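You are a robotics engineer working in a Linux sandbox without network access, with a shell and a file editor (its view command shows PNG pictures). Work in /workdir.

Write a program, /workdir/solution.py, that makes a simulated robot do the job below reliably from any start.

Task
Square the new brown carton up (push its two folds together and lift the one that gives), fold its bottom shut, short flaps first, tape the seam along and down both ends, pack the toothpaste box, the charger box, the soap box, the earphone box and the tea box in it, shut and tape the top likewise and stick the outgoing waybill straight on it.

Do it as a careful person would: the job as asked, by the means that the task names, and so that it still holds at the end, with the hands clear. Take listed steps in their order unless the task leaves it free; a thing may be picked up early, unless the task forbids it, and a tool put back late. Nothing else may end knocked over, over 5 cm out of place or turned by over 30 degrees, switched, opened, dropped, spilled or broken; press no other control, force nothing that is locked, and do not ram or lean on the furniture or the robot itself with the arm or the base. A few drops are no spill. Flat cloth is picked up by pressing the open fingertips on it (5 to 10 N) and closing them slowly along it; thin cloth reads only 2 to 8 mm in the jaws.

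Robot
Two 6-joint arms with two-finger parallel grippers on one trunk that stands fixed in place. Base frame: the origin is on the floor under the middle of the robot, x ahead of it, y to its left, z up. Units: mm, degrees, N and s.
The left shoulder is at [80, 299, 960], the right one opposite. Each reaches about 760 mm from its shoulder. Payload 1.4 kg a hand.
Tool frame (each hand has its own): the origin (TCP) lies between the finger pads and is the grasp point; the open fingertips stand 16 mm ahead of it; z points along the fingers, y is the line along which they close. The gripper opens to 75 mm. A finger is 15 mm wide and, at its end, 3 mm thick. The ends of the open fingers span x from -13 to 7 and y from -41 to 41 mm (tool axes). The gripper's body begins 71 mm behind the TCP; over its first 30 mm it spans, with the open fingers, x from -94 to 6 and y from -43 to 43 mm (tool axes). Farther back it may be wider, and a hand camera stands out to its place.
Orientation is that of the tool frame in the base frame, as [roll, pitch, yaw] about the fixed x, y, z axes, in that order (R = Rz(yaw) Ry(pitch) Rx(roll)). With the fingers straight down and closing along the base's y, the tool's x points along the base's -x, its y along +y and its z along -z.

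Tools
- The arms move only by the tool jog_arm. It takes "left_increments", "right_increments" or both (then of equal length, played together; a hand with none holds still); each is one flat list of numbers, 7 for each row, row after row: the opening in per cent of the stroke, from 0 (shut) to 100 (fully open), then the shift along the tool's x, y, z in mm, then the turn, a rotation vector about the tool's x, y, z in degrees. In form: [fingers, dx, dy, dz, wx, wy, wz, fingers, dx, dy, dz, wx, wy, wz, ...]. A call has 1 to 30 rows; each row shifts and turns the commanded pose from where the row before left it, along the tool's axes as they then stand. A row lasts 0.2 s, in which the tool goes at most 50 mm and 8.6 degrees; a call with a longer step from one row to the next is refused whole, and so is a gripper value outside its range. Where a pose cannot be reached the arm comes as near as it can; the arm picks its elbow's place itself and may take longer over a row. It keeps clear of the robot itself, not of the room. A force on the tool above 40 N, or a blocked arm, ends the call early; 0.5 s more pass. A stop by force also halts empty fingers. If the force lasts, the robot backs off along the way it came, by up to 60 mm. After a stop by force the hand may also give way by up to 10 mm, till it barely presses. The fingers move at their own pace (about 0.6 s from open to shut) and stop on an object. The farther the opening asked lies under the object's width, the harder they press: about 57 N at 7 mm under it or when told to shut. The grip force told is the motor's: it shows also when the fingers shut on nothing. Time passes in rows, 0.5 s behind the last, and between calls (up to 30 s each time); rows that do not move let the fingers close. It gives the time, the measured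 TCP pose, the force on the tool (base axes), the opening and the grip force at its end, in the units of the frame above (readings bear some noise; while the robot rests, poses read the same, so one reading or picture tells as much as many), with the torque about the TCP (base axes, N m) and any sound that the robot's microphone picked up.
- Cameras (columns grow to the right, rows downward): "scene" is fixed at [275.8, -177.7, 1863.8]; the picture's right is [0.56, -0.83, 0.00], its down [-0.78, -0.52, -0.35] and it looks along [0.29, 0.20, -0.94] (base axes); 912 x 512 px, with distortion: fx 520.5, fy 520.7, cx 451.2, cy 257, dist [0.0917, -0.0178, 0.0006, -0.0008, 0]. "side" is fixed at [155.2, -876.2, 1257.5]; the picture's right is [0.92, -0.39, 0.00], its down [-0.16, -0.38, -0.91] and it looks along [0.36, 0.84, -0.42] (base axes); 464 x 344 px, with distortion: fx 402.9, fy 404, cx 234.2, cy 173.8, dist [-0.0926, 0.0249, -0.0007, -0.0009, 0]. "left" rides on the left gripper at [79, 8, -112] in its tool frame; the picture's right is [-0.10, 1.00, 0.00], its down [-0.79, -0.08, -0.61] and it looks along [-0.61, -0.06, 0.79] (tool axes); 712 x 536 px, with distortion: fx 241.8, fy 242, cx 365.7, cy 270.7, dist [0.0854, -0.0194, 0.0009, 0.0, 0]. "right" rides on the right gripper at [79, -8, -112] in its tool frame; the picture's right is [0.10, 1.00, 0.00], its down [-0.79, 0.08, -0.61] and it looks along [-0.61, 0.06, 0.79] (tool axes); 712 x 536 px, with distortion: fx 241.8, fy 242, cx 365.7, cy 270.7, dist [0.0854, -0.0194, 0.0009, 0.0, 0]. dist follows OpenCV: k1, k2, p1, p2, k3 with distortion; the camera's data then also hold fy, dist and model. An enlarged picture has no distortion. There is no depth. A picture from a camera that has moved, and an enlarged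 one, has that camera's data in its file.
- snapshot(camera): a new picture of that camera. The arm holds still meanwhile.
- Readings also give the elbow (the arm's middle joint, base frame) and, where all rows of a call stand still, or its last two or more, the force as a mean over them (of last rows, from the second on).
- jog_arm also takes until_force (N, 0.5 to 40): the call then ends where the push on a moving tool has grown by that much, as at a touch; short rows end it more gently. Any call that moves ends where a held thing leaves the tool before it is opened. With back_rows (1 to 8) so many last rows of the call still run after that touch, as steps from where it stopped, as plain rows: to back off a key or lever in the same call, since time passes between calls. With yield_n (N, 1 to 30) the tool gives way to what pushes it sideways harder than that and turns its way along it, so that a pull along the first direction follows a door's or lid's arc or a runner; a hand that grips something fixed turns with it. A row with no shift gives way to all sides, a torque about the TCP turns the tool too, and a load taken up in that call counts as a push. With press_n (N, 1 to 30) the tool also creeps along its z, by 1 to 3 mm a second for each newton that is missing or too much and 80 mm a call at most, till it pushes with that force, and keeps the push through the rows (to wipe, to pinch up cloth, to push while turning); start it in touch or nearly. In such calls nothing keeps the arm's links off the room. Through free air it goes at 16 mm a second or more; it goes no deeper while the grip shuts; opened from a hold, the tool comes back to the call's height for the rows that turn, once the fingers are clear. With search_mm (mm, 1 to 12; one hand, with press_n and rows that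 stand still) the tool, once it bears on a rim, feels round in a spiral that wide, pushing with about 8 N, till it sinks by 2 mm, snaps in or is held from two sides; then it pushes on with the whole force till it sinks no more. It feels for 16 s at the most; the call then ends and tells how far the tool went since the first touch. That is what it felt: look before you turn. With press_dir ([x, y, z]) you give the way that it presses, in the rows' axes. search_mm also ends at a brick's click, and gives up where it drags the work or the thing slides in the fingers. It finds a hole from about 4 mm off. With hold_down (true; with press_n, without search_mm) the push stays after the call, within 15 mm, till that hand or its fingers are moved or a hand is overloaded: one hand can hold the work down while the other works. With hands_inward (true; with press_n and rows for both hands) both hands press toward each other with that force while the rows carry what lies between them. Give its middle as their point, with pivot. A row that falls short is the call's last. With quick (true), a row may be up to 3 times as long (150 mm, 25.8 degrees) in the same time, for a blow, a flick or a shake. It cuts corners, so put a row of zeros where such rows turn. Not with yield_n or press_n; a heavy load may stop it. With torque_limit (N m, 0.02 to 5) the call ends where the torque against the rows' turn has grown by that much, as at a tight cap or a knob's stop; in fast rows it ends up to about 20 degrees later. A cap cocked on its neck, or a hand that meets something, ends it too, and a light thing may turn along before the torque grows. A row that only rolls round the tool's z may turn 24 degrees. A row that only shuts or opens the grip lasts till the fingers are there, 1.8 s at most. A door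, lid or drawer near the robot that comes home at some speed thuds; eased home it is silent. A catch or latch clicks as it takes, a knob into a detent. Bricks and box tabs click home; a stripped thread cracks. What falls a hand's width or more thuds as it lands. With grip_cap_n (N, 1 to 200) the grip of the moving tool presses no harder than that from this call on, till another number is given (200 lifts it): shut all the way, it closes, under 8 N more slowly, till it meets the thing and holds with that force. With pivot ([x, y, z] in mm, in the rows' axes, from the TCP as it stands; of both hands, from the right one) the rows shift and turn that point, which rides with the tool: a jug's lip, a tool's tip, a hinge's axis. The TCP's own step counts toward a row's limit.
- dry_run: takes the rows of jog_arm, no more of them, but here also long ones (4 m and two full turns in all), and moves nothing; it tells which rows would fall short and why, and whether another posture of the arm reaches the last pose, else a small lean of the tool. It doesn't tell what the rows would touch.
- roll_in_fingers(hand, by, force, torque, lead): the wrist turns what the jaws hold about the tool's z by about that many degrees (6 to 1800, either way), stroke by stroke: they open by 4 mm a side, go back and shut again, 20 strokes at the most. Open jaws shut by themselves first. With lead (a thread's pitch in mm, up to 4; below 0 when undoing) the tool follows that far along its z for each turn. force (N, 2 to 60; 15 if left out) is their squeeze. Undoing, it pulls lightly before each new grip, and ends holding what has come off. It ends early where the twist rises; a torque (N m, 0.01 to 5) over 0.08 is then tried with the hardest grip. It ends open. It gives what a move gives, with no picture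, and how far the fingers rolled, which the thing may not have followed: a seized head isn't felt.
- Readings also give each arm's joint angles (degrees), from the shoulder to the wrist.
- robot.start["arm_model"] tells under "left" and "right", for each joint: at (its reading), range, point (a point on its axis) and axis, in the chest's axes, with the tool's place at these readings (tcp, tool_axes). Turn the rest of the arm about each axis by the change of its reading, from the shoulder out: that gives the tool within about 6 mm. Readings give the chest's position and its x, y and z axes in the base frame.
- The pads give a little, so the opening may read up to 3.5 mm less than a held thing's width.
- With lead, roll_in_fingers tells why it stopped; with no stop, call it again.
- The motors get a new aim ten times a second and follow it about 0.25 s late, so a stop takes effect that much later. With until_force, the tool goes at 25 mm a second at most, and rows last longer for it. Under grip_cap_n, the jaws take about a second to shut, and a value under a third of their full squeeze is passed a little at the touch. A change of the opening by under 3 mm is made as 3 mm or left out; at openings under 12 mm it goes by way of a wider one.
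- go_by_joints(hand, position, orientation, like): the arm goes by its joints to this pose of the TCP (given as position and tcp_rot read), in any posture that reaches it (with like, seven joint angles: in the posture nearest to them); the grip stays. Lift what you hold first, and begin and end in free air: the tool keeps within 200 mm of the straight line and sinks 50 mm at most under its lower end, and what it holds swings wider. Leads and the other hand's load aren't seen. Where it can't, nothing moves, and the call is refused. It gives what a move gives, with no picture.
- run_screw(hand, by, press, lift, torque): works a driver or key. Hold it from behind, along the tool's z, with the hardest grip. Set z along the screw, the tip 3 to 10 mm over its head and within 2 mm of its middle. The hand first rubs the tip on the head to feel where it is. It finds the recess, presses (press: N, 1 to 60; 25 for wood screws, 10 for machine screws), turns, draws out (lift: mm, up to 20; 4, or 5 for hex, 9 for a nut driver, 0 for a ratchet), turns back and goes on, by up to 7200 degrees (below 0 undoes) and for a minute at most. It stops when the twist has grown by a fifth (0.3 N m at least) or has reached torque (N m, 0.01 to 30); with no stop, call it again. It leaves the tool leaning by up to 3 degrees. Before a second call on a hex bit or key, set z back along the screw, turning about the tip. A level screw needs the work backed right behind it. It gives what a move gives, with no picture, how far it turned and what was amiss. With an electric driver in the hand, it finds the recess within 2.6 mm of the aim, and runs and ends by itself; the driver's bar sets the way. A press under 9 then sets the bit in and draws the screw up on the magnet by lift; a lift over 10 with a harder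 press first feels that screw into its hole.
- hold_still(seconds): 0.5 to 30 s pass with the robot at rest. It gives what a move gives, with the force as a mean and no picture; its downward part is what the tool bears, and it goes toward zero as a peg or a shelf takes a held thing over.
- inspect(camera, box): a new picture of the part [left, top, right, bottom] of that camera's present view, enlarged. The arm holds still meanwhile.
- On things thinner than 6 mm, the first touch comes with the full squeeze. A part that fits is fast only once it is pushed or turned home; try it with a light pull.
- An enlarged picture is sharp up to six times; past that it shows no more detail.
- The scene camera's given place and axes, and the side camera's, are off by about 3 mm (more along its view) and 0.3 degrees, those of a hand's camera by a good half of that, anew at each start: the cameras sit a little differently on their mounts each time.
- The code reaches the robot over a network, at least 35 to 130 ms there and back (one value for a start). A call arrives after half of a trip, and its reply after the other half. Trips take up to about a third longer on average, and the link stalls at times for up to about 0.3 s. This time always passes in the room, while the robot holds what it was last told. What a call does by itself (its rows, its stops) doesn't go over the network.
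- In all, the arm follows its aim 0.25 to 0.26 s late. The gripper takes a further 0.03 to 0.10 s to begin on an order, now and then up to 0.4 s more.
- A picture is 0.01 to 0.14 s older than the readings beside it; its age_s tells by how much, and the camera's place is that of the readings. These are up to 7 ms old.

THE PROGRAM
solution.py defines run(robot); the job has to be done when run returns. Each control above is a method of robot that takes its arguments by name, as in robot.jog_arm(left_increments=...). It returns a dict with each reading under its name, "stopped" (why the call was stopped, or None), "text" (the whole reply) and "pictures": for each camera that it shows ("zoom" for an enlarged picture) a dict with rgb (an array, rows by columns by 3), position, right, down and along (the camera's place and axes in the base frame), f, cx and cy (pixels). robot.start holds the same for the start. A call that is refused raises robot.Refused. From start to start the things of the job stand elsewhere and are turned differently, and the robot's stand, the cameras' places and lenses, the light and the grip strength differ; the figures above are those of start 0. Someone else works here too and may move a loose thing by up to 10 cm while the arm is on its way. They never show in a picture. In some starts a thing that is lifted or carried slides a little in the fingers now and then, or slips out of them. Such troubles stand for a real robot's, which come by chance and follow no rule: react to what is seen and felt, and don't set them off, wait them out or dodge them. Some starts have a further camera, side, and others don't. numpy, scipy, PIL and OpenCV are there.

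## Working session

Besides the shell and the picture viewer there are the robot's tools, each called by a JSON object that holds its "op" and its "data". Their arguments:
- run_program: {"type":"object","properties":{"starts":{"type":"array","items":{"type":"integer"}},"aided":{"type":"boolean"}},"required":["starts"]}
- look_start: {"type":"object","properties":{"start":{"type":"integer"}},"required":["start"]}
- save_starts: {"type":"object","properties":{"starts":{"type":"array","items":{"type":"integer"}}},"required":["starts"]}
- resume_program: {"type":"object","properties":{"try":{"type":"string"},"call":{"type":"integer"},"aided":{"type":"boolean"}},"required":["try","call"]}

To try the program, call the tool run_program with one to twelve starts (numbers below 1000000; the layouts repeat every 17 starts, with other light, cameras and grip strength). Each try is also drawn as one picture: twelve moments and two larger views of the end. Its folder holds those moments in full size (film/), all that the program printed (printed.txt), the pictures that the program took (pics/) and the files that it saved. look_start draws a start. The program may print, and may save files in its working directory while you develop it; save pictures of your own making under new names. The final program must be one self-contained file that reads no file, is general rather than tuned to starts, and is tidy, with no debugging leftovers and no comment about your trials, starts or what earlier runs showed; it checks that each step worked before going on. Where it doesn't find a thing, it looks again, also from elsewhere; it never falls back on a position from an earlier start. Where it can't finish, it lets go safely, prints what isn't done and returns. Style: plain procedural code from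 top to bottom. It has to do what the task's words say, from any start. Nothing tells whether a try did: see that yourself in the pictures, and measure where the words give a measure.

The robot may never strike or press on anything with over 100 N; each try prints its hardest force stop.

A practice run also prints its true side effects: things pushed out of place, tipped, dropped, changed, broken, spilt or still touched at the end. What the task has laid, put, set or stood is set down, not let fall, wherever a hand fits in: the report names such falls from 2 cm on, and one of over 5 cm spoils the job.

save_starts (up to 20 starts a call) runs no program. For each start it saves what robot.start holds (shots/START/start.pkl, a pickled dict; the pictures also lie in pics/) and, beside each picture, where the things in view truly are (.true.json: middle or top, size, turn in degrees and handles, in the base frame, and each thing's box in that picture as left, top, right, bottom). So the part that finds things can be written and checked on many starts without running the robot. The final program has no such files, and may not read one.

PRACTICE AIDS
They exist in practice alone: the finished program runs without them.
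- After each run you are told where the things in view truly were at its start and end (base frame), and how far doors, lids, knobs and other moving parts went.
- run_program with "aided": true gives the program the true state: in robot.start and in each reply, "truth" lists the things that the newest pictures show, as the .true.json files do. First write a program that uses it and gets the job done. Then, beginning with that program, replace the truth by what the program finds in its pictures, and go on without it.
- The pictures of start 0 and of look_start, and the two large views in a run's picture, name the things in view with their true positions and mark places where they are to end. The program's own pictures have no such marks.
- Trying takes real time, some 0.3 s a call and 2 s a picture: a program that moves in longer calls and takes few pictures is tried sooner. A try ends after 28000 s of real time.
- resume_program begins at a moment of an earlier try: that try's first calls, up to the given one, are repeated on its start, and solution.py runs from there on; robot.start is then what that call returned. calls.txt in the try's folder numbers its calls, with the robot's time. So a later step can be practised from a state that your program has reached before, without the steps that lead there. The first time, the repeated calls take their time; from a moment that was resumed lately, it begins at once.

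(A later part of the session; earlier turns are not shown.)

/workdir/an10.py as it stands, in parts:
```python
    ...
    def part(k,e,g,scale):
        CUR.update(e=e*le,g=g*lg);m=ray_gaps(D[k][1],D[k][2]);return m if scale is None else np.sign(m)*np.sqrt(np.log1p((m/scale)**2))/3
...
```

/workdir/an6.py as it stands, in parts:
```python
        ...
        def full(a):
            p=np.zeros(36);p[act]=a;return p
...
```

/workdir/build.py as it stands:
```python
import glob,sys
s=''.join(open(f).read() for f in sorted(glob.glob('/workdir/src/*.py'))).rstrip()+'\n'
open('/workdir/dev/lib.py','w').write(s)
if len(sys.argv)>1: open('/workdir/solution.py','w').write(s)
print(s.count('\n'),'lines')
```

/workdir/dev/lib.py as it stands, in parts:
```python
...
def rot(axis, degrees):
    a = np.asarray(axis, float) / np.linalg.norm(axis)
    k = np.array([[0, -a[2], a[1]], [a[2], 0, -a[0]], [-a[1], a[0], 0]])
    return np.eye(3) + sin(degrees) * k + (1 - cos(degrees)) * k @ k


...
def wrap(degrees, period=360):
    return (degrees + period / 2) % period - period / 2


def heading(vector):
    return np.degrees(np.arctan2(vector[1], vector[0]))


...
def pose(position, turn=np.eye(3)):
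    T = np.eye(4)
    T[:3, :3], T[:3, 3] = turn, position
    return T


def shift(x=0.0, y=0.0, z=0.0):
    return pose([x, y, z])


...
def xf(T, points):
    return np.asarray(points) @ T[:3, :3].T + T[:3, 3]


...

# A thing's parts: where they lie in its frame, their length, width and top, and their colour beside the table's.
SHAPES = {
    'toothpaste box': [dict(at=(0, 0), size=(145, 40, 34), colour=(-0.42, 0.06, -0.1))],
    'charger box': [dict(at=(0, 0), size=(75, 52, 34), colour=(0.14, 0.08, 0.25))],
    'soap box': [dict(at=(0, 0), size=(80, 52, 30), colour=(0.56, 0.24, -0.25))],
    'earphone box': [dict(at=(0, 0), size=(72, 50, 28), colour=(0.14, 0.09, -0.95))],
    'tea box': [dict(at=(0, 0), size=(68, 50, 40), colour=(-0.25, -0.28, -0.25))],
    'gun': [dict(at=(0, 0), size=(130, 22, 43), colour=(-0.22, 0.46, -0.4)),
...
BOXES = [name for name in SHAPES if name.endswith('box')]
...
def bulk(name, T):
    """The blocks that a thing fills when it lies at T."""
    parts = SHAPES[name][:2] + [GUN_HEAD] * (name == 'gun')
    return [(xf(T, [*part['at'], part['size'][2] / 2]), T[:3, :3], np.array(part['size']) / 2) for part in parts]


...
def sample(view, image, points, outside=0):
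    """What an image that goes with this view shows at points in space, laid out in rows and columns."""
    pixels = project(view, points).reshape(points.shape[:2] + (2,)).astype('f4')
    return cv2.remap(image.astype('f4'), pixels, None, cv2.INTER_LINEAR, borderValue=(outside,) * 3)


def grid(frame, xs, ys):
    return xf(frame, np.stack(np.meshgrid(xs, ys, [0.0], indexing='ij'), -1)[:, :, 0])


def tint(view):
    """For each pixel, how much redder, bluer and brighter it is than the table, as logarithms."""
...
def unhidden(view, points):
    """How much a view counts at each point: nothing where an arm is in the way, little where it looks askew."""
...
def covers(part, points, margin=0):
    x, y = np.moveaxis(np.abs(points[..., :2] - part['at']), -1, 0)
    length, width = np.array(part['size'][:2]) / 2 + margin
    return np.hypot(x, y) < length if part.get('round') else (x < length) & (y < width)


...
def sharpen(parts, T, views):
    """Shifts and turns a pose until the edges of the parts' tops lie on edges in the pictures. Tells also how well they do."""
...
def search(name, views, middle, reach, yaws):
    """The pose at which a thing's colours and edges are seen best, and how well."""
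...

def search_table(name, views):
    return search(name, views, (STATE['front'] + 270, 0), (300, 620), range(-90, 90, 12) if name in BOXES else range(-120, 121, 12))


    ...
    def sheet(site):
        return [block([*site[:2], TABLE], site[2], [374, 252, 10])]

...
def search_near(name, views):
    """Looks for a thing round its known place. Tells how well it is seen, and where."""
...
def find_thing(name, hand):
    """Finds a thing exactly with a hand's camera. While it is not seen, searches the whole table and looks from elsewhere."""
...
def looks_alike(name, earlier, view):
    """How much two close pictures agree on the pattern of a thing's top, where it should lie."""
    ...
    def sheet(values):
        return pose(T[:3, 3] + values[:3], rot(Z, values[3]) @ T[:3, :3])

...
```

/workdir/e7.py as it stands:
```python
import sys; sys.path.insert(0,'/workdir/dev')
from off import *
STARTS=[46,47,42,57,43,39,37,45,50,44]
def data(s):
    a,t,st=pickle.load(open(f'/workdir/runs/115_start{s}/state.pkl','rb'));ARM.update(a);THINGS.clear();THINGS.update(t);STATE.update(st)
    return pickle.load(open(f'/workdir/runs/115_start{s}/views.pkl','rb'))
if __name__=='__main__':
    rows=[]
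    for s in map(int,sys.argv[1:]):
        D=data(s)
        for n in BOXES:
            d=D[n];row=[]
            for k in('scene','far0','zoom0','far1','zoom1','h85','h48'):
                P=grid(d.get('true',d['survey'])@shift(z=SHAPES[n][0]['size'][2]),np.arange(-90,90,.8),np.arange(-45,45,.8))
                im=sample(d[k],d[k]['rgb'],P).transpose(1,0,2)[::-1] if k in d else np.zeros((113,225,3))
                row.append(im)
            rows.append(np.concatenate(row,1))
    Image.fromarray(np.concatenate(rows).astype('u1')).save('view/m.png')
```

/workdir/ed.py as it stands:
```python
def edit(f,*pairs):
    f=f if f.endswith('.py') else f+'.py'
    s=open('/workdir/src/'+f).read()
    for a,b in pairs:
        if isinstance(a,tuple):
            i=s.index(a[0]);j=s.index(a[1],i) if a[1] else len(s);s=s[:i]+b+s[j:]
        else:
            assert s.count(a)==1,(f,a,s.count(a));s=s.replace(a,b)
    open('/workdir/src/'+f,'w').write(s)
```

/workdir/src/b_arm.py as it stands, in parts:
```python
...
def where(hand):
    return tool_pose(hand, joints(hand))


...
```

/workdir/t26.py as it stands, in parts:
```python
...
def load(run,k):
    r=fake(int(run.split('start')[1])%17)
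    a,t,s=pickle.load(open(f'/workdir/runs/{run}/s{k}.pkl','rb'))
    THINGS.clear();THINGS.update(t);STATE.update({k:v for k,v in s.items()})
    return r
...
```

View /workdir/view/m.png

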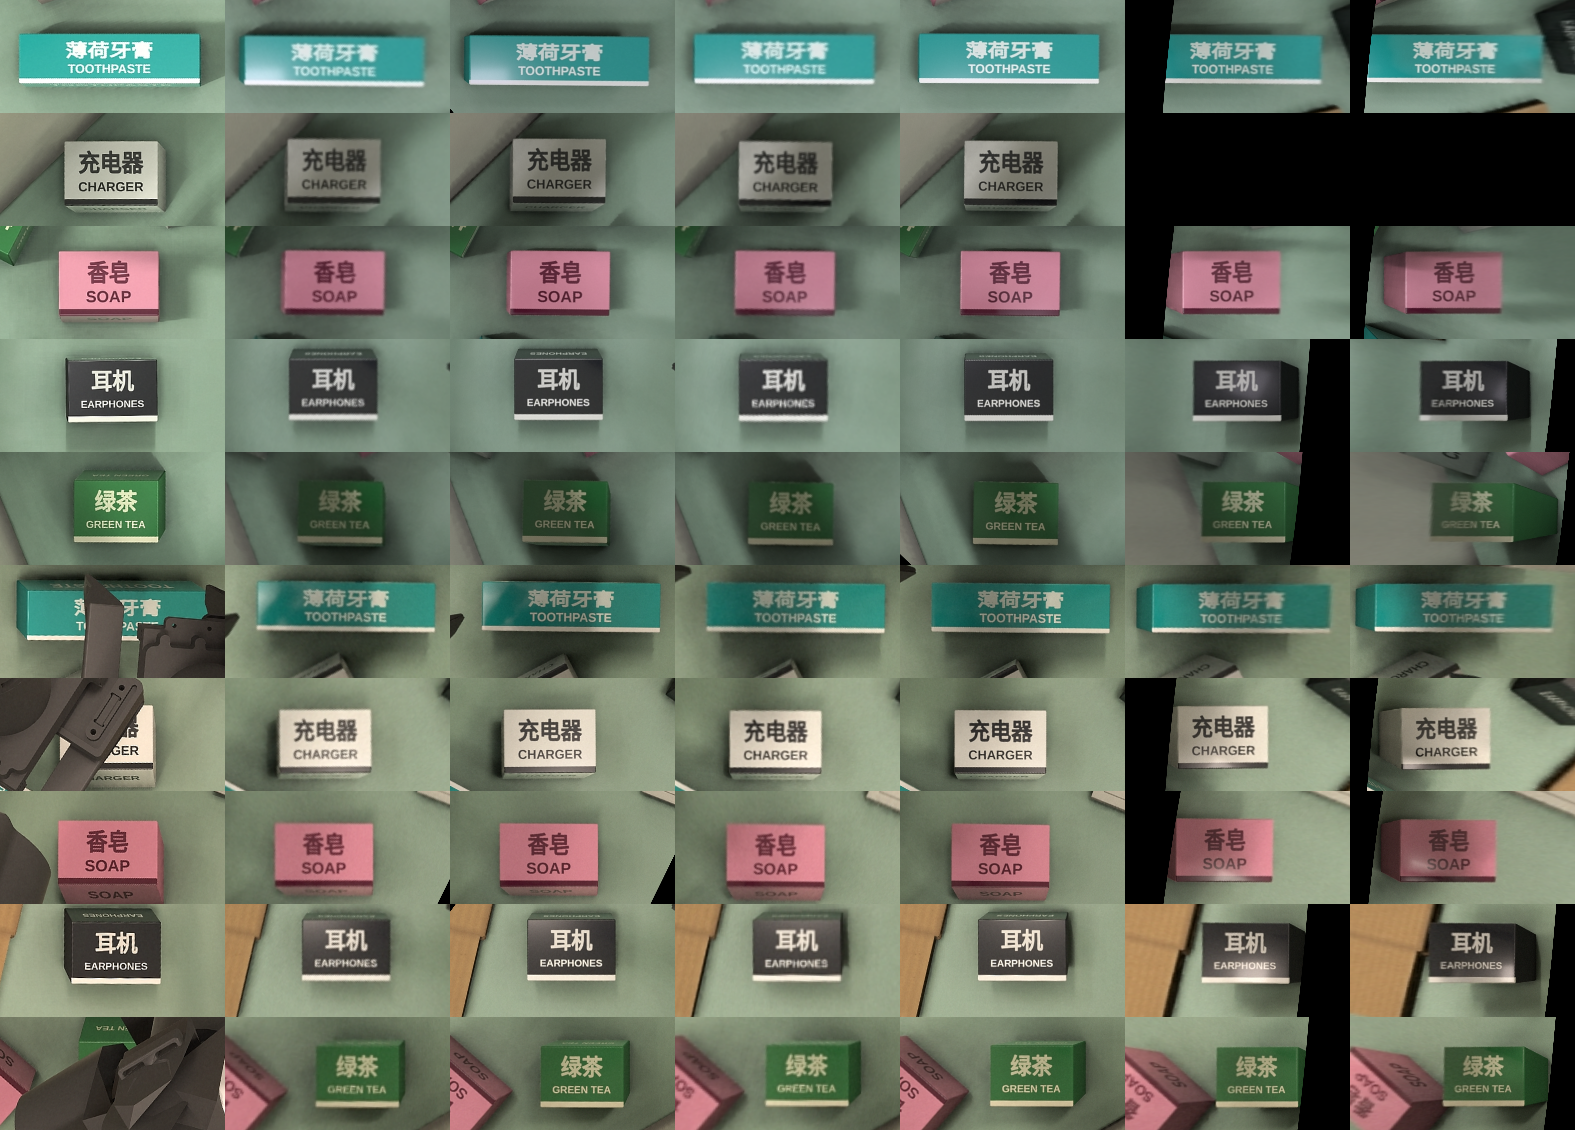

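```bash
cd /workdir && cat > e8.py <<'E'
from e7 import *
D=data(46);D2=data(45)
for n in BOXES:
    D=data(46 if n!='charger box' else 45);d=D[n];L,W,H=SHAPES[n][0]['size'];v=d['zoom0']
    sc,T=sharpen(SHAPES[n],d['true'],[v])
    xs,ys=np.arange(-L/2+1.5,L/2-1,1),np.arange(-W/2+.5,W/2,1)
    im=sample(v,tint(v)[2],grid(T@shift(z=H),xs,ys));base=np.median(im[[0,1,2,-1,-2,-3]][:,8:]);im=im-base
    print(n,(T-d['true'])[:2,3],'base',base.round(2));print(' y',*['%d:%d'%(y,10*v) for y,v in zip(ys,im[np.abs(xs)<16].mean(0)) if abs(v)>.1])
    for a,b in((.03,.36),(-.27,-.12)):
        p=im[:,(ys>a*W)&(ys<b*W)].mean(1);k=np.flatnonzero(np.abs(p)>.45*np.abs(p).max());print('  x',xs[k[0]],xs[k[-1]],p[k[0]:k[-1]].mean().round(2))
for s in STARTS:
    D=data(s);print(s,*[(n[:3],np.linalg.norm((d['survey']-d['true'])[:2,3]).round().item(),round(wrap(heading(d['survey'][:3,0])-heading(d['true'][:3,0]),180))) for n,d in D.items() if 'true' in d])
E
python e8.py; grep -n "gun cannot" -B14 runs/113_start50/log.txt | head -40 | cut -c1-150
```

```text
toothpaste box [-6.1 -1.8] base -0.01
 y -19:3 -18:4 -17:4 -16:3 -11:1 -10:2 -9:2 -8:2 -7:2 -6:2 -5:2 0:1 1:2 2:2 3:2 4:2 5:2 6:2 7:2 8:2 9:1 10:1 11:3 12:2 19:-4
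  x -71.0 35.0 0.19
  x -71.0 34.0 0.23
charger box [-10.9   6.3] base 0.17
 y -25:-3 -24:-7 -23:-5 -22:-5 -21:-6 -20:-4 -19:1 -18:1 -17:1 -16:1 -15:1 -14:1 -13:-1 -12:-2 -11:-2 -10:-3 -9:-1 -8:-1 -7:-3 0:-2 1:-5 2:-3 3:-2 4:-3 5:-5 6:-5 7:-4 8:-5 9:-6 10:-5 11:-3 12:-3 13:-6 14:-6 15:-3 16:-1 25:-2
  x -21.0 24.0 -0.45
  x -36.0 25.0 -0.18
soap box [-2.6 -1.2] base -0.01
 y -25:-6 -24:-10 -23:-11 -22:-12 -21:-12 -20:-5 -19:-1 -18:-1 -17:-1 -16:-1 -15:-1 -14:-5 -13:-5 -12:-5 -11:-6 -10:-5 -9:-4 -8:-4 -7:-6 -6:-4 -5:-1 0:-1 0:-5 1:-7 2:-4 3:-4 4:-6 5:-6 6:-7 7:-7 8:-6 9:-7 10:-5 11:-5 12:-9 13:-7 14:-4 15:-7 16:-6 17:-2 25:-2
  x -14.5 14.5 -0.61
  x -16.5 17.5 -0.53
earphone box [-4.5 -4.3] base -0.87
 y -24:11 -23:13 -22:13 -21:13 -20:11 -19:2 -13:4 -12:7 -11:8 -10:9 -9:8 -8:7 -7:1 0:3 0:4 1:7 2:9 3:9 4:7 5:8 6:8 7:8 8:6 9:7 10:8 11:8 12:7 13:9 14:9 15:8 16:1 23:5 24:3
  x -13.5 14.5 0.78
  x -24.5 24.5 0.63
tea box [-3.4 -1.3] base -0.69
 y -24:2 -23:4 -22:4 -21:4 -20:4 -18:-1 -17:-1 -16:-1 -15:-1 -14:-1 -12:2 -10:2 -9:1 -8:1 -7:2 1:2 2:2 3:3 4:2 5:2 6:3 7:4 8:3 9:3 10:3 11:2 12:3 13:3 14:4 15:4 16:2
  x -15.5 14.5 0.32
  x -23.5 21.5 0.14
46 ('too', 2.0, 0) ('cha', 4.0, 0) ('soa', 4.0, 0) ('ear', 4.0, 0) ('tea', 7.0, -1) ('gun', 3.0, 0)
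47 ('too', 7.0, 1) ('cha', 5.0, 1) ('soa', 6.0, -1) ('ear', 13.0, 0) ('tea', 6.0, 2) ('gun', 9.0, 0)
42 ('too', 9.0, 0) ('cha', 4.0, 0) ('soa', 7.0, 1) ('ear', 7.0, 1) ('tea', 5.0, 0) ('gun', 9.0, 0)
57 ('too', 7.0, 0) ('cha', 9.0, 1) ('soa', 11.0, 0) ('ear', 8.0, 0) ('tea', 13.0, 0) ('gun', 3.0, -1)
43 ('too', 6.0, -1) ('cha', 10.0, 0) ('soa', 8.0, 0) ('ear', 8.0, -2) ('tea', 10.0, -2) ('gun', 17.0, -2)
39 ('too', 6.0, 0) ('cha', 5.0, 0) ('soa', 10.0, 0) ('ear', 9.0, -1) ('tea', 8.0, 0) ('gun', 4.0, 0)
37 ('too', 9.0, 0) ('cha', 10.0, 1) ('soa', 9.0, -1) ('ear', 5.0, -1) ('tea', 4.0, 0) ('gun', 11.0, -1)
45 ('too', 14.0, 0) ('cha', 13.0, 0) ('soa', 11.0, 0) ('ear', 12.0, -1) ('tea', 12.0, 0) ('gun', 5.0, 0)
50 ('too', 7.0, -1) ('cha', 5.0, -3) ('soa', 8.0, 1) ('ear', 10.0, -1) ('tea', 7.0, 1) ('gun', 9.0, 0)
44 ('too', 5.0, 0) ('cha', 7.0, -1) ('soa', 7.0, 0) ('ear', 6.0, 0) ('tea', 6.0, 0) ('gun', 3.0, -1)
263-hold the gun 22 5
264-  near gun 0.52 [ 1. -2.] 0
265-  alike 0.85 821.0
266-again pick
267-  near gun 0.48 [0. 2.] 0
268-hold the gun 22 5
269-  near gun 0.52 [-1. -2.] -1
270-  alike 0.85 821.0
271-again pick
272-  near gun 0.49 [1. 2.] 0
273-hold the gun 22 5
274-  near gun 0.53 [-0. -2.] -1
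275-  alike 0.85 818.0
276-again pick
277:again: the gun cannot be gripped
--
296-hold the gun 21 4
297-  near gun 0.53 [-0. -2.] 0
298-  alike 0.85 761.0
299-again pick
300-  near gun 0.48 [1. 2.] 0
301-hold the gun 22 5
302-  near gun 0.53 [-1. -1.] -1
303-  alike 0.85 808.0
304-again pick
305-  near gun 0.48 [1. 1.] 1
306-hold the gun 22 5
307-  near gun 0.52 [-2. -2.] -1
308-  alike 0.84 824.0
309-again pick
310:again: the gun cannot be gripped
311:Stopped: the gun cannot be gripped. Not done: tape the bottom; lay the carton on its side; stand it on its bottom; pack the toothpaste box; pack t
```

```bash
cd /workdir && python - <<'E'
from ed import edit
edit('c_room',
("# A thing's parts: where they lie in its frame, their length, width and top, and their colour beside the table's.\n",
 "# A thing's parts: where they lie in its frame, their length, width and top, and their colour beside the table's.\n# A box also has its ink: light or dark, and how long the two rows of its name are.\n"),
("colour=(-0.42, 0.06, -0.1))","colour=(-0.42, 0.06, -0.1), ink=(1, 70, 62))"),
("colour=(0.14, 0.08, 0.25))","colour=(0.14, 0.08, 0.25), ink=(-1, 47, 48))"),
("colour=(0.56, 0.24, -0.25))","colour=(0.56, 0.24, -0.25), ink=(-1, 30, 35))"),
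("colour=(0.14, 0.09, -0.95))","colour=(0.14, 0.09, -0.95), ink=(1, 29, 50))"),
("colour=(-0.25, -0.28, -0.25))","colour=(-0.25, -0.28, -0.25), ink=(1, 31, 46))"))
edit('e_find',("def search_table(",'''def printed(part, points):
    """How much lighter its ink makes a box's top at these points: its name in two rows, and a stripe along one edge."""
    shade, upper, lower = part['ink']
    x, y = 2 * np.abs(points[..., 0]), points[..., 1] / part['size'][1]
    return shade * (0.55 * ((x < upper) & (np.abs(y - 0.16) < 0.16) | (x < lower) & (np.abs(y + 0.19) < 0.07)) + (y < -0.39))


def match_print(part, view, T, reach, turns, step):
    """The pose near T at which a box's print is seen best, how well, and how much of its top the view shows there."""
    span = int(np.hypot(*part['size'][:2]) / 2 / step) + 1
    shifts, inner, outer = (step * np.arange(-n, n + 1) for n in (int(reach / step), span, int(reach / step) + span))
    points = grid(T @ shift(z=part['size'][2]), outer, outer)
    red, blue, light = cv2.GaussianBlur(sample(view, tint(view).transpose(1, 2, 0), points), (0, 0), 1.6 / step).transpose(2, 0, 1)
    shown = (unhidden(view, points) > 0.003).astype('f4')
    image = shown * (light + (red + blue) / 3)
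    hue = shown * np.exp(-((red - part['colour'][0]) ** 2 + (blue - part['colour'][1]) ** 2) / 0.08)
    best = -1, T, 0
    for turn in turns:
        local = grid(pose(np.zeros(3), rot(Z, -turn)), inner, inner)
        mask = covers(part, local, -1).astype('f4')
        ink = mask * cv2.GaussianBlur(printed(part, local).astype('f4'), (0, 0), 1.6 / step)
        sums = [cv2.matchTemplate(a.astype('f4'), b, cv2.TM_CCORR) / mask.sum() for a, b in (
            (shown, mask), (image, mask), (image ** 2, mask), (shown, ink), (shown, ink ** 2), (image, ink), (hue, mask))]
        seen, seen_square, inked, inked_square, both, hued = np.array(sums[1:]) / (sums[0] + 1e-3)
        scores = (both - seen * inked) / np.sqrt((seen_square - seen ** 2 + 0.002) * (inked_square - inked ** 2 + 0.002))
        scores *= np.clip(2 * hued, 0, 1) * np.clip(sums[0] / 0.6, 0, 1)
        i, j = np.unravel_index(np.argmax(scores), scores.shape)
        if scores[i, j] > best[0]:
            best = scores[i, j], T @ pose([shifts[i], shifts[j], 0], rot(Z, turn)), sums[0][i, j]
    return best


def search_table('''))
E
python build.py; cat > e9.py <<'E'
from e7 import *
import warnings
R={};t0=time.process_time();n_=0
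for s in map(int,sys.argv[1:]):
    D=data(s)
    for n in BOXES:
        d=D[n];part=SHAPES[n][0];out=[]
        if 'true' not in d:continue
        for k in('scene','far0','zoom0','far1','h85','h48'):
            if k not in d:continue
            sc,T,sh=match_print(part,d[k],d['true']@pose([20,-13,0],rot(Z,2)),130,np.arange(0,360,6),2.5)
            sc2,T,sh=match_print(part,d[k],T,4,np.arange(-4,4.1,1),.8);n_+=1
            e=(T-d['survey'])[:2,3];a=wrap(heading(T[:3,0])-heading(d['true'][:3,0]))
            # the best match elsewhere
            v=dict(d[k]);v['arms']=v['arms']+[(np.array([xf(d['true'],[x,0,30]) for x in np.linspace(-1,1,5)*(part['size'][0]/2-15)]),np.full(5,20.))];v['tint']=tint(d[k])
            f=match_print(part,v,d['true'],130,np.arange(0,360,6),2.5)[0] if k in('far0','h85') else 0
            out.append('%s %.2f%s (%d,%d,%d)%s'%(k[:1]+k[-1],sc2,'' if sh>.9 else '/%.1f'%sh,*e.round(),round(a),' f%.2f'%f if f else ''))
        print(s,n[:3],*out)
print((time.process_time()-t0)/n_)
E
(python e9.py 46 47 42 57 43 > a.txt 2>&1 & python e9.py 39 37 45 50 44 > b.txt 2>&1; wait); cat a.txt b.txt
```

```text
2316 lines
46 too se 0.54 (-3,-1,0) f0 0.68 (-2,-4,-2) f0.14 z0 0.62 (-2,-3,-1) f1 0.79 (0,-2,-1) h5 0.73/0.9 (-2,-2,0) f0.13 h8 0.77 (-4,-1,0)
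46 cha se 0.88 (0,0,0) f0 0.89 (1,2,-1) f0.65 z0 0.90 (1,2,-1) f1 0.84 (0,0,0)
46 soa se 0.91 (1,-1,0) f0 0.91 (1,0,-1) f0.20 z0 0.92 (1,0,-1) f1 0.88 (1,0,-2) h5 0.86 (0,0,0) f0.39 h8 0.69 (-2,0,0)
46 ear se 0.89 (1,1,0) f0 0.91 (0,-2,0) f0.60 z0 0.91 (-1,-1,0) f1 0.90 (0,-2,0) h5 0.81 (1,1,0) f0.72 h8 0.83 (0,3,1)
46 tea se 0.83 (1,3,1) f0 0.87 (2,4,-1) f0.32 z0 0.87 (2,4,-1) f1 0.84 (0,5,-1) h5 0.78 (1,1,1) f0.31 h8 0.79 (-1,-2,1)
47 too se 0.65/0.6 (4,2,1) f0 0.57 (-2,4,0) f0.19 z0 0.48 (-2,5,0) f1 0.63 (-1,2,0) h5 0.52 (-3,4,1) f0.12 h8 0.60 (-1,2,1)
47 cha se 0.91 (0,0,1) f0 0.89 (-5,3,1) f0.55 z0 0.90 (-5,3,1) f1 0.88 (-7,5,1) h5 0.84 (-5,5,1) f0.71 h8 0.82 (-6,5,1)
47 soa se 0.90 (-1,-2,0) f0 0.91 (-4,3,0) f0.34 z0 0.92 (-4,3,0) f1 0.91 (-4,6,0) h5 0.79 (-4,5,0) f0.47 h8 0.72 (-5,6,-1)
47 ear se 0.91 (11,-2,1) f0 0.90 (9,2,1) f0.55 z0 0.91 (9,3,1) f1 0.86 (9,3,1) h5 0.80 (9,1,-1) f0.60 h8 0.87 (16,-82,1)
47 tea se 0.89 (0,-1,0) f0 0.89 (0,2,1) f0.51 z0 0.90 (0,2,0) f1 0.90 (1,5,1) h5 0.88 (1,3,1) f0.54 h8 0.85 (1,2,1)
42 too se 0.65/0.6 (3,3,1) f0 0.53 (3,5,0) f0.21 z0 0.47 (3,5,1) f1 0.54 (3,4,0) h5 0.58 (5,1,0) f0.15 h8 0.54 (4,1,0)
42 cha se 0.90 (-4,0,-1) f0 0.84 (-2,2,-1) f0.60 z0 0.85 (-1,2,-1) f1 0.79 (-3,2,-2) h5 0.90 (-4,1,0) f0.62 h8 0.87 (-4,0,-1)
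42 soa se 0.93 (1,2,0) f0 0.93 (4,5,0) f0.30 z0 0.93 (5,5,0) f1 0.93 (5,2,-1) h5 0.93 (1,5,0) f0.38 h8 0.87 (1,4,-1)
42 ear se 0.92 (0,3,0) f0 0.92 (3,2,-1) f0.57 z0 0.92 (4,2,-1) f1 0.92 (1,3,-1) h5 0.92 (2,4,-1) f0.51 h8 0.92 (1,3,-1)
42 tea se 0.90 (-2,0,-1) f0 0.89 (0,0,0) f0.23 z0 0.89 (1,0,0) f1 0.79 (0,-1,1) h5 0.91 (-2,1,0) f0.32 h8 0.85 (-5,1,0)
57 too se 0.72 (0,-2,0) f0 0.81 (-3,4,0) f0.29 z0 0.68 (-4,4,0) f1 0.82 (-3,2,0) h5 0.79/0.8 (-4,-2,0) f0.19 h8 0.82 (-5,-5,0)
57 cha se 0.91 (1,2,1) f0 0.88 (-1,6,0) f0.60 z0 0.89 (0,6,0) f1 0.89 (-2,5,0)
57 soa se 0.93 (4,2,0) f0 0.91 (3,5,-1) f0.33 z0 0.92 (3,5,-1) f1 0.90 (2,9,0) h5 0.87 (3,13,0) f0.42 h8 0.73 (2,12,0)
57 ear se 0.91 (1,-2,0) f0 0.88 (-4,5,0) f0.72 z0 0.87 (-4,5,0) f1 0.89 (-4,1,0) h5 0.80 (-4,5,0) f0.55 h8 0.76 (-5,5,0)
57 tea se 0.35/0.6 (17,-19,102) f0 0.45 (4,0,7) f0.24 z0 0.45 (4,0,7) f1 0.73 (3,-1,1) h5 0.89 (3,-1,-1) f0.38 h8 0.86 (3,-3,-1)
43 too se 0.54/0.7 (-2,2,1) f0 0.58 (1,0,-1) f0.15 z0 0.54 (1,0,-1) f1 0.28 (-14,-34,-5)
43 cha se 0.90 (-2,0,1) f0 0.81 (2,-4,-1) f0.59 z0 0.82 (2,-4,-1) f1 0.90 (3,-1,-1) h5 0.89 (0,0,-1) f0.56 h8 0.88 (0,-1,-1)
43 soa se 0.92 (-2,0,0) f0 0.90 (2,1,-1) f0.17 z0 0.91 (2,2,-1) f1 0.90 (4,-1,-1) h5 0.91 (1,0,-1) f0.52 h8 0.80 (0,-2,-1)
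43 ear se 0.73/0.8 (-41,143,-104) f0 0.62 (58,-6,-175) f0.66 z0 0.61 (58,-7,-175) f1 0.87 (2,-1,-1) h5 0.80 (1,2,-2) f0.60 h8 0.75 (0,2,-2)
43 tea se 0.85/0.6 (-2,4,0) f0 0.84 (1,1,-2) f0.51 z0 0.85 (2,1,-2) f1 0.91 (2,1,0) h5 0.85 (2,4,-1) f0.38 h8 0.77 (1,6,-2)
0.2637722067291667
39 too se 0.59 (2,2,0) f0 0.78 (-5,1,0) f0.30 z0 0.77 (-5,1,0) f1 0.50 (-4,0,-1) h5 0.65/0.8 (-7,-1,1) f0.25 h8 0.74 (-7,-2,0)
39 cha se 0.91 (-1,0,0) f0 0.86 (-1,1,1) f0.70 z0 0.86 (-1,1,1) f1 0.88 (1,0,1) h5 0.89 (-1,2,0) f0.62 h8 0.88 (-3,2,0)
39 soa se 0.78/0.7 (4,1,-3) f0 0.86 (-1,2,-2) f0.45 z0 0.88 (-1,1,-2) f1 0.86 (-2,1,-2) h5 0.90 (-4,3,0) f0.51 h8 0.87 (-5,2,1)
39 ear se 0.49/0.6 (-105,105,-88) f0 0.89 (0,0,-1) f0.55 z0 0.88 (0,0,-1) f1 0.91 (-1,-1,-1) h5 0.89 (-1,4,0) f0.62 h8 0.85 (-4,3,0)
39 tea se 0.25/0.6 (-6,116,-145) f0 0.30 (-9,13,118) f0.26 z0 0.29 (-9,13,119) f1 0.42 (-12,3,149) h5 0.66 (-2,-4,1) f0.44 h8 0.78 (-3,-3,1)
37 too se 0.14/0.6 (113,-55,166) f0 0.73 (0,-3,0) f0.15 z0 0.69 (0,-3,0) f1 0.72 (1,-3,-1) h5 0.67/0.9 (0,-3,0) f0.15 h8 0.63 (-2,-2,1)
37 cha se 0.71/0.7 (-143,-39,122) f0 0.91 (0,-6,0) f0.63 z0 0.90 (0,-6,0) f1 0.73 (-2,-6,-4) h5 0.87 (0,-5,0) f0.75 h8 0.86 (-2,-4,1)
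37 soa se 0.37/0.3 (-7,23,83) f0 0.87 (5,4,0) f0.35 z0 0.89 (5,4,0) f1 0.87 (5,1,-1) h5 0.88 (6,0,0) f0.21 h8 0.80 (5,-3,0)
37 ear se 0.92 (5,-3,0) f0 0.91 (1,2,0) f0.58 z0 0.93 (1,1,0) f1 0.92 (2,5,0) h5 0.90 (1,-2,0) f0.59 h8 0.88 (0,-3,0)
37 tea se 0.90 (5,-2,0) f0 0.90 (3,-1,0) f0.39 z0 0.91 (3,-1,0) f1 0.90 (4,-1,0)
45 too se 0.23/0.4 (0,48,-35) f0 0.51 (-3,-1,0) f0.23 z0 0.44 (-3,0,0) f1 0.52 (-2,-3,0) h5 0.61 (-1,-8,-1) f0.20 h8 0.58 (-1,-10,-1)
45 cha se 0.71/0.6 (-138,18,149) f0 0.80 (1,-3,0) f0.62 z0 0.80 (1,-3,1) f1 0.80 (0,-3,-1) h5 0.76/0.6 (156,-89,-38) f0.67 h8 0.71 (0,1,2)
45 soa se 0.93 (1,-6,0) f0 0.89 (-2,0,-1) f0.26 z0 0.89 (-3,0,-1) f1 0.87 (-3,-2,-1) h5 0.57 (11,23,-91) f0.39 h8 0.67 (1,0,0)
45 ear se 0.92 (6,0,0) f0 0.81 (4,4,0) f0.59 z0 0.80 (4,4,0) f1 0.85 (4,4,0) h5 0.74 (6,4,1) f0.57 h8 0.79 (6,5,1)
45 tea se 0.20/0.6 (136,5,135) f0 0.90 (-5,1,0) f0.46 z0 0.90 (-4,1,0) f1 0.88 (-4,0,0) h5 0.86 (-4,1,1) f0.43 h8 0.81 (-6,1,1)
50 too se 0.71/0.8 (0,-1,0) f0 0.53 (1,2,-1) f0.15 z0 0.49 (1,4,-2) f1 0.55 (1,3,-1) h5 0.74 (-1,0,-1) f0.13 h8 0.70 (-2,-4,-1)
50 cha se 0.87/0.8 (1,-2,1) f0 0.81 (2,-1,2) f0.62 z0 0.81 (2,-1,2) f1 0.88 (0,-3,-1) h5 0.83 (-2,-1,-2) f0.61 h8 0.70/0.6 (-59,-28,-176)
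50 soa se 0.93 (0,0,0) f0 0.86 (3,3,-1) f0.12 z0 0.88 (3,3,-1) f1 0.81 (2,2,0) h5 0.78 (3,3,0) f0.19 h8 0.74 (2,4,0)
50 ear se 0.91 (6,4,-1) f0 0.89 (5,4,-1) f0.57 z0 0.91 (5,4,-2) f1 0.89 (5,0,-2) h5 0.88 (7,6,-2) f0.67 h8 0.84 (6,8,-2)
50 tea se 0.90 (1,-1,1) f0 0.88 (4,0,-1) f0.37 z0 0.90 (4,0,-1) f1 0.91 (5,-2,-1) h5 0.87 (6,1,0) f0.43 h8 0.82 (5,0,1)
44 too se 0.18/0.5 (41,-40,127) f0 0.49 (2,-2,0) f0.19 z0 0.43 (2,-2,0) f1 0.66 (1,-1,-1) h5 0.70/0.8 (-1,0,0) f0.13 h8 0.74 (0,-3,0)
44 cha se 0.90 (2,-2,0) f0 0.89 (2,2,-1) f0.57 z0 0.90 (1,2,-1) f1 0.89 (1,3,-1)
44 soa se 0.92 (0,0,0) f0 0.91 (1,1,-1) f0.34 z0 0.92 (1,1,-1) f1 0.87 (-1,4,0) h5 0.91 (-1,7,0) f0.50 h8 0.78 (-2,7,1)
44 ear se 0.90 (0,1,0) f0 0.87 (-2,3,-1) f0.57 z0 0.86 (-2,3,-1) f1 0.87 (-2,3,-1) h5 0.91 (-4,4,0) f0.61 h8 0.90 (-4,2,0)
44 tea se 0.91 (0,1,0) f0 0.83 (-1,3,-3) f0.34 z0 0.84 (-1,3,-2) f1 0.84 (-2,4,0) h5 0.88 (-5,6,-1) f0.36 h8 0.85 (-5,6,-1)
0.26918228074657535
```

```bash
cd /workdir && cat > e10.py <<'E'
from e7 import *
rows=[]
for s,n,k in[(39,'tea','far0'),(39,'tea','far1'),(57,'tea','far0'),(43,'ear','far0'),(43,'too','far1'),(45,'too','far0'),(44,'too','far0'),(42,'too','far0'),(45,'soa','h85'),(50,'cha','h48'),(45,'cha','h85'),(47,'ear','h48')]:
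    D=data(s);n=[b for b in BOXES if b.startswith(n)][0];d=D[n];v=d[k]
    P=grid(d['true']@shift(z=SHAPES[n][0]['size'][2]),np.arange(-100,100,.6),np.arange(-55,55,.6))
    im=sample(v,v['rgb'],P);im[unhidden(v,P)<=0.003]*=[1,.5,.5];rows.append(im.transpose(1,0,2)[::-1])
    P=grid(d['true']@shift(z=SHAPES[n][0]['size'][2]),np.arange(-25,25,2),np.arange(-15,15,2));print(s,n,k,np.median(sample(v,tint(v).transpose(1,2,0),P),(0,1)).round(2).tolist())
sheet(rows,4,333)
E
python e10.py
```

```text
39 tea box far0 [0.07999999821186066, 0.07999999821186066, 0.25999999046325684]
39 tea box far1 [-0.05999999865889549, -0.09000000357627869, -0.03999999910593033]
57 tea box far0 [-0.05000000074505806, -0.07999999821186066, 0.07999999821186066]
43 earphone box far0 [0.10999999940395355, 0.10999999940395355, -1.2000000476837158]
43 toothpaste box far1 [-0.25999999046325684, 0.03999999910593033, -0.4399999976158142]
45 toothpaste box far0 [-0.18000000715255737, 0.05999999865889549, -0.5]
44 toothpaste box far0 [-0.27000001072883606, 0.07000000029802322, -0.25]
42 toothpaste box far0 [-0.2800000011920929, 0.07000000029802322, -0.27000001072883606]
45 soap box h85 [0.5299999713897705, 0.23000000417232513, -0.49000000953674316]
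50 charger box h48 [0.15000000596046448, 0.05999999865889549, -0.23000000417232513]
45 charger box h85 [0.12999999523162842, 0.07999999821186066, -0.019999999552965164]
47 earphone box h48 [-0.009999999776482582, -0.019999999552965164, -0.23999999463558197]
```

View /workdir/view/m.png

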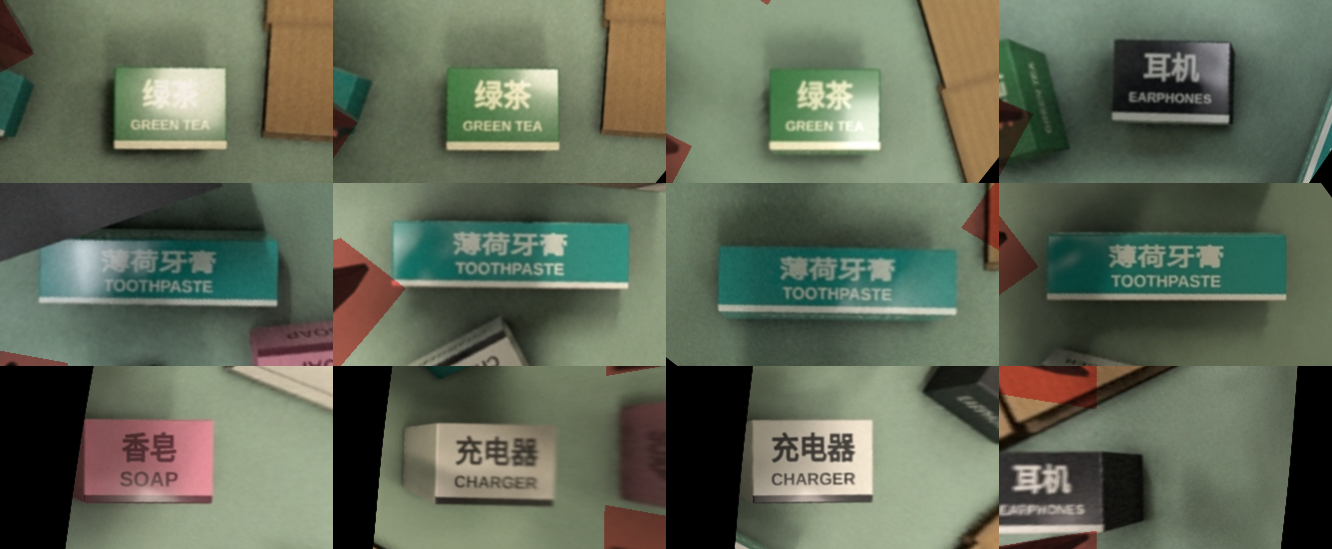

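```bash
cd /workdir && python - <<'E'
from ed import edit
edit('e_find',
("""    \"\"\"How much lighter its ink makes a box's top at these points: its name in two rows, and a stripe along one edge.\"\"\"
    shade, upper, lower = part['ink']
""","""    \"\"\"How much ink lies on a box's top at these points: its name in two rows, and a stripe along one edge.\"\"\"
    _, upper, lower = part['ink']
"""),
("return shade * (0.55 * ((x < upper) & (np.abs(y - 0.16) < 0.16) | (x < lower) & (np.abs(y + 0.19) < 0.07)) + (y < -0.39))",
 "return 0.7 * ((x < upper) & (np.abs(y - 0.16) < 0.16) | (x < lower) & (np.abs(y + 0.19) < 0.07)) + (y < -0.39)"),
("""    red, blue, light = cv2.GaussianBlur(sample(view, tint(view).transpose(1, 2, 0), points), (0, 0), 1.6 / step).transpose(2, 0, 1)
""","""    red, blue, light = sample(view, tint(view).transpose(1, 2, 0), points).transpose(2, 0, 1)
    strokes = cv2.morphologyEx(part['ink'][0] * (light + (red + blue) / 3), cv2.MORPH_TOPHAT, disc(int(7 / step)))
"""),
("image = shown * (light + (red + blue) / 3)","image = shown * cv2.GaussianBlur(np.sqrt(strokes + 0.03), (0, 0), 1.8 / step)"),
("astype('f4'), (0, 0), 1.6 / step)","astype('f4'), (0, 0), 1.8 / step)"),
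("seen ** 2 + 0.002)","seen ** 2 + 0.0005)"),
("np.clip(2 * hued, 0, 1)","np.clip(0.5 + 1.5 * hued, 0, 1)"))
edit('d_see',("""def grow(mask, by):
    \"\"\"Widens a mask by so many pixels, or narrows it.\"\"\"
    disc = cv2.getStructuringElement(cv2.MORPH_ELLIPSE, (2 * abs(by) + 1,) * 2)
    return (cv2.dilate if by > 0 else cv2.erode)(mask.astype('u1'), disc) > 0
""","""def disc(radius):
    return cv2.getStructuringElement(cv2.MORPH_ELLIPSE, (2 * radius + 1,) * 2)


def grow(mask, by):
    \"\"\"Widens a mask by so many pixels, or narrows it.\"\"\"
    return (cv2.dilate if by > 0 else cv2.erode)(mask.astype('u1'), disc(abs(by))) > 0
"""))
E
python build.py; cat > e9.py <<'E'
from e7 import *
R={}
for s in map(int,sys.argv[2:]):
    D=data(s)
    for n in BOXES:
        d=D[n];part=SHAPES[n][0];out=[]
        if 'true' not in d:continue
        for k in('far0','zoom0','far1','h85','h48'):
            if k not in d:continue
            sc,T,sh=match_print(part,d[k],d['true']@pose([20,-13,0],rot(Z,2)),130,np.arange(0,360,6),2)
            sc2,T,sh=match_print(part,d[k],T,4,np.arange(-4,4.1,1),.8)
            e=(T-d['survey'])[:2,3];a=wrap(heading(T[:3,0])-heading(d['true'][:3,0]))
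            v=dict(d[k]);v['arms']=v['arms']+[(np.array([xf(d['true'],[x,0,30]) for x in np.linspace(-1,1,5)*(part['size'][0]/2-15)]),np.full(5,20.))];v['tint']=tint(d[k])
            f=match_print(part,v,d['true'],130,np.arange(0,360,6),2) if k in('far0','h85') else None
            f=match_print(part,v,f[1],4,np.arange(-4,4.1,1),.8)[0] if f else 0
            R[s,n,k]=(sc2,*e,a,f,sh)
pickle.dump(R,open(sys.argv[1],'wb'))
E
cat > e11.py <<'E'
import pickle,numpy as np
R={**pickle.load(open('view/r1.pkl','rb')),**pickle.load(open('view/r2.pkl','rb'))}
for n in sorted({k[1] for k in R}):
    A=np.array([v for k,v in R.items() if k[1]==n]);ok=(np.hypot(A[:,1],A[:,2])<15)&(abs(A[:,3])<5)
    print(n,len(A),'true pct',np.percentile(A[ok,0],(0,10,50)).round(2),'false',np.percentile(A[A[:,4]>0,4],(50,90,100)).round(2),'yaw rms',A[ok,3].std().round(1))
for k,v in R.items():
    if np.hypot(v[1],v[2])>=15 or abs(v[3])>=5 or v[0]<.6:print(k,np.round(v,2).tolist())
E
(python e9.py view/r1.pkl 46 47 42 57 43 & python e9.py view/r2.pkl 39 37 45 50 44; wait); python e11.py
```

```text
2320 lines
charger box 44 true pct [0.67 0.82 0.9 ] false [0.6  0.71 0.73] yaw rms 1.1
earphone box 50 true pct [0.72 0.81 0.87] false [0.61 0.68 0.74] yaw rms 1.4
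soap box 50 true pct [0.8  0.87 0.91] false [0.5  0.61 0.66] yaw rms 0.8
tea box 48 true pct [0.66 0.81 0.88] false [0.48 0.57 0.61] yaw rms 1.2
toothpaste box 48 true pct [0.65 0.74 0.86] false [0.39 0.46 0.47] yaw rms 0.7
(47, 'earphone box', 'h48') [0.86, 15.66, -82.78, 2.0, 0.0, 1.0]
```

```bash
cd /workdir && python - <<'E'
from ed import edit
edit('e_find',
("""def match_print(part, view, T, reach, turns, step):
    \"\"\"The pose near T at which a box's print is seen best, how well, and how much of its top the view shows there.\"\"\"
""","""def match_print(name, view, T, reach, turns, step):
    \"\"\"How well a box's print is seen at best within reach of T, and at which pose.\"\"\"
    part = SHAPES[name][0]
"""),
("shown = (unhidden(view, points) > 0.003).astype('f4')","shown = (unhidden(view, points) > 0.003) & vacant(points, name, -6)"),
("best = -1, T, 0\n","best = -1, T\n"),
("np.clip(sums[0] / 0.6, 0, 1)","np.sqrt(np.clip(sums[0] / 0.9, 0, 1))"),
(", sums[0][i, j]\n","\n"),
("""    free &= np.linalg.norm(points - JOINTS[HANDS[name not in BOXES]][0][0], axis=2) < 740
    for taken, turn, half in STATE['walls'] + [part for other, T in THINGS.items() if other != name for part in bulk(other, T)]:
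        free &= (np.abs((points - taken) @ turn) > half + 12).any(2)
""","""    free &= vacant(points, name, 12) & (np.linalg.norm(points - JOINTS[HANDS[name not in BOXES]][0][0], axis=2) < 740)
"""),
("def colour_matches(","""def vacant(points, name, room):
    \"\"\"The points that stay this far from the walls and from all things but the one named.\"\"\"
    blocks = STATE['walls'] + [part for other, T in THINGS.items() if other != name for part in bulk(other, T)]
    return np.all([(np.abs((points - middle) @ turn) > half + [room, room, 20]).any(2) for middle, turn, half in blocks], 0)


def colour_matches("""))
edit('i_pick',(("def search_near(","def find_thing("),'''def search_near(name, views):
    """Looks for a thing round its known place. Tells how well it is seen, and where."""
    old = THINGS[name]
    if name in BOXES:
        T = match_print(name, views[0], old, 130, range(0, 360, 6), 2)[1]
        match, T = match_print(name, views[0], T, 4, range(-4, 5), 0.8)
        score, T = match - 0.25, T if T[:3, 0] @ old[:3, 0] > 0 else end_for_end(T)
    else:
        score, T = search(name, views, old[:2, 3], (130, 130), heading(old[:3, 0]) + np.arange(-48, 49, 12))
    debug('  near', name, round(score, 2), (T[:2, 3] - old[:2, 3]).round(), round(wrap(heading(T[:3, 0]) - heading(old[:3, 0]))))
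    return score, T


'''),
("def change(A, B):","""def end_for_end(T):
    return T @ pose(np.zeros(3), rot(Z, 180))


def change(A, B):"""),
("if score > 0.44 - 0.04 * choice:","if score > 0.44 - 0.04 * choice or score > 0.35 and change(THINGS[name], T) < 18:"),
("""    print('  alike', np.max(sums[0] / np.sqrt(sums[1] * sums[2] + 1)).round(2), sums[1].max().round())
    return np.max(sums[0] / np.sqrt(sums[1] * sums[2] + 1))
""","""    debug('  alike', np.max(sums[0] / np.sqrt(sums[1] * sums[2] + 1)).round(2), sums[1].max().round())
    return sums[1].max() < 6 or np.max(sums[0] / np.sqrt(sums[1] * sums[2] + 1)) > 0.35
"""),
("\"\"\"How much two close pictures agree on the pattern of a thing's top, where it should lie.\"\"\"","\"\"\"Tells whether two close pictures agree, as far as they show it, on the pattern of a thing's top where it should lie.\"\"\""),
("if looks_alike(name, earlier, view) < 0.35 and wary:","if wary and not looks_alike(name, earlier, view):"))
edit('k_pack',("for end in (T, T @ pose(np.zeros(3), rot(Z, 180)))])","for end in (T, end_for_end(T))])"),
("THINGS[name] = THINGS[name] @ pose(np.zeros(3), rot(Z, 180 * end))","THINGS[name] = end_for_end(THINGS[name]) if end else THINGS[name]"))
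E
grep -h "alike" runs/113_start*/log.txt | awk '{print $3}' | sort -n | head -30 | tr '\n' ' '; grep -n "print(" src/*.py | cut -c1-170
```

```text
0.0 0.0 0.0 0.0 21.0 21.0 24.0 25.0 27.0 28.0 32.0 37.0 40.0 44.0 45.0 55.0 90.0 91.0 105.0 107.0 111.0 118.0 128.0 130.0 131.0 138.0 138.0 142.0 145.0 147.0 src/b_arm.py:258:    print('cut short:', round(short), reply['stopped'] or [line for line in reply['text'].split('\n') if 'out of reach' in line])
src/b_arm.py:381:            print('  touch', {hand: round(found[hand], 1) for hand in poses})
src/c_carton.py:65:def footprint(box):
src/c_room.py:60:    if 'enter' not in what: print(what, round(scores[best]), options[best] if np.ndim(options[best]) < 2 else best)
src/e_find.py:72:        print('  found', box['pose'][:2, 3].round(), round(seam_heading(box), 1), round(box['corner'], 1), box['flaps'].round(), round(share, 2))
src/e_find.py:83:    print('  outline', len(seen[1]), np.mean(np.abs(ray_gaps([seen], panels(box))) < 6).round(2) if len(seen[1]) else 0)
src/e_find.py:86:    print('again, moved')
src/e_find.py:224:def match_print(name, view, T, reach, turns, step):
src/e_find.py:358:    print('survey', *[round(score, 2) for score in scores.values()])
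src/g_open.py:136:        print('again push')
src/h_flaps.py:140:    print('   apart', [round(scores[i]), round(grip_scores[j]), round(gaps[j][i])])
src/h_flaps.py:178:    print('   apart', [round(scores[i]), round(gaps[i])])
src/i_pick.py:17:        T = match_print(name, views[0], old, 130, range(0, 360, 6), 2)[1]
src/i_pick.py:18:        match, T = match_print(name, views[0], T, 4, range(-4, 5), 0.8)
src/i_pick.py:104:            print('  gap', finger_gap(hand), off_aim(hand).round(1))
src/i_pick.py:111:        print('again pick')
src/j_tape.py:102:        print('  roll', np.round([s, side, z - LID]), round(tilt), *[h[6:] for h in STATE['heard']]); STATE['heard'].clear()
src/k_pack.py:54:    others = [part for other, at in THINGS.items() if other != name for part in bulk(other, at)] + [footprint(STATE['carton'])]
src/k_pack.py:86:        fits[k] = overall(fits[k], room_for(blocks) - 12, apart(blocks, working_room() + [footprint(STATE['carton'])]), edge)
src/l_label.py:43:        print('  label', values.round(1), round(np.mean(np.abs(gaps) < 2), 2))
src/m_run.py:35:            print('again:', trouble)
src/m_run.py:76:        print('STEP', k, name)
src/m_run.py:82:            print(f'Stopped: {trouble}. Not done:', '; '.join(name for name, *_ in STEPS[k:]))
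src/m_run.py:85:    print('Done.')
```

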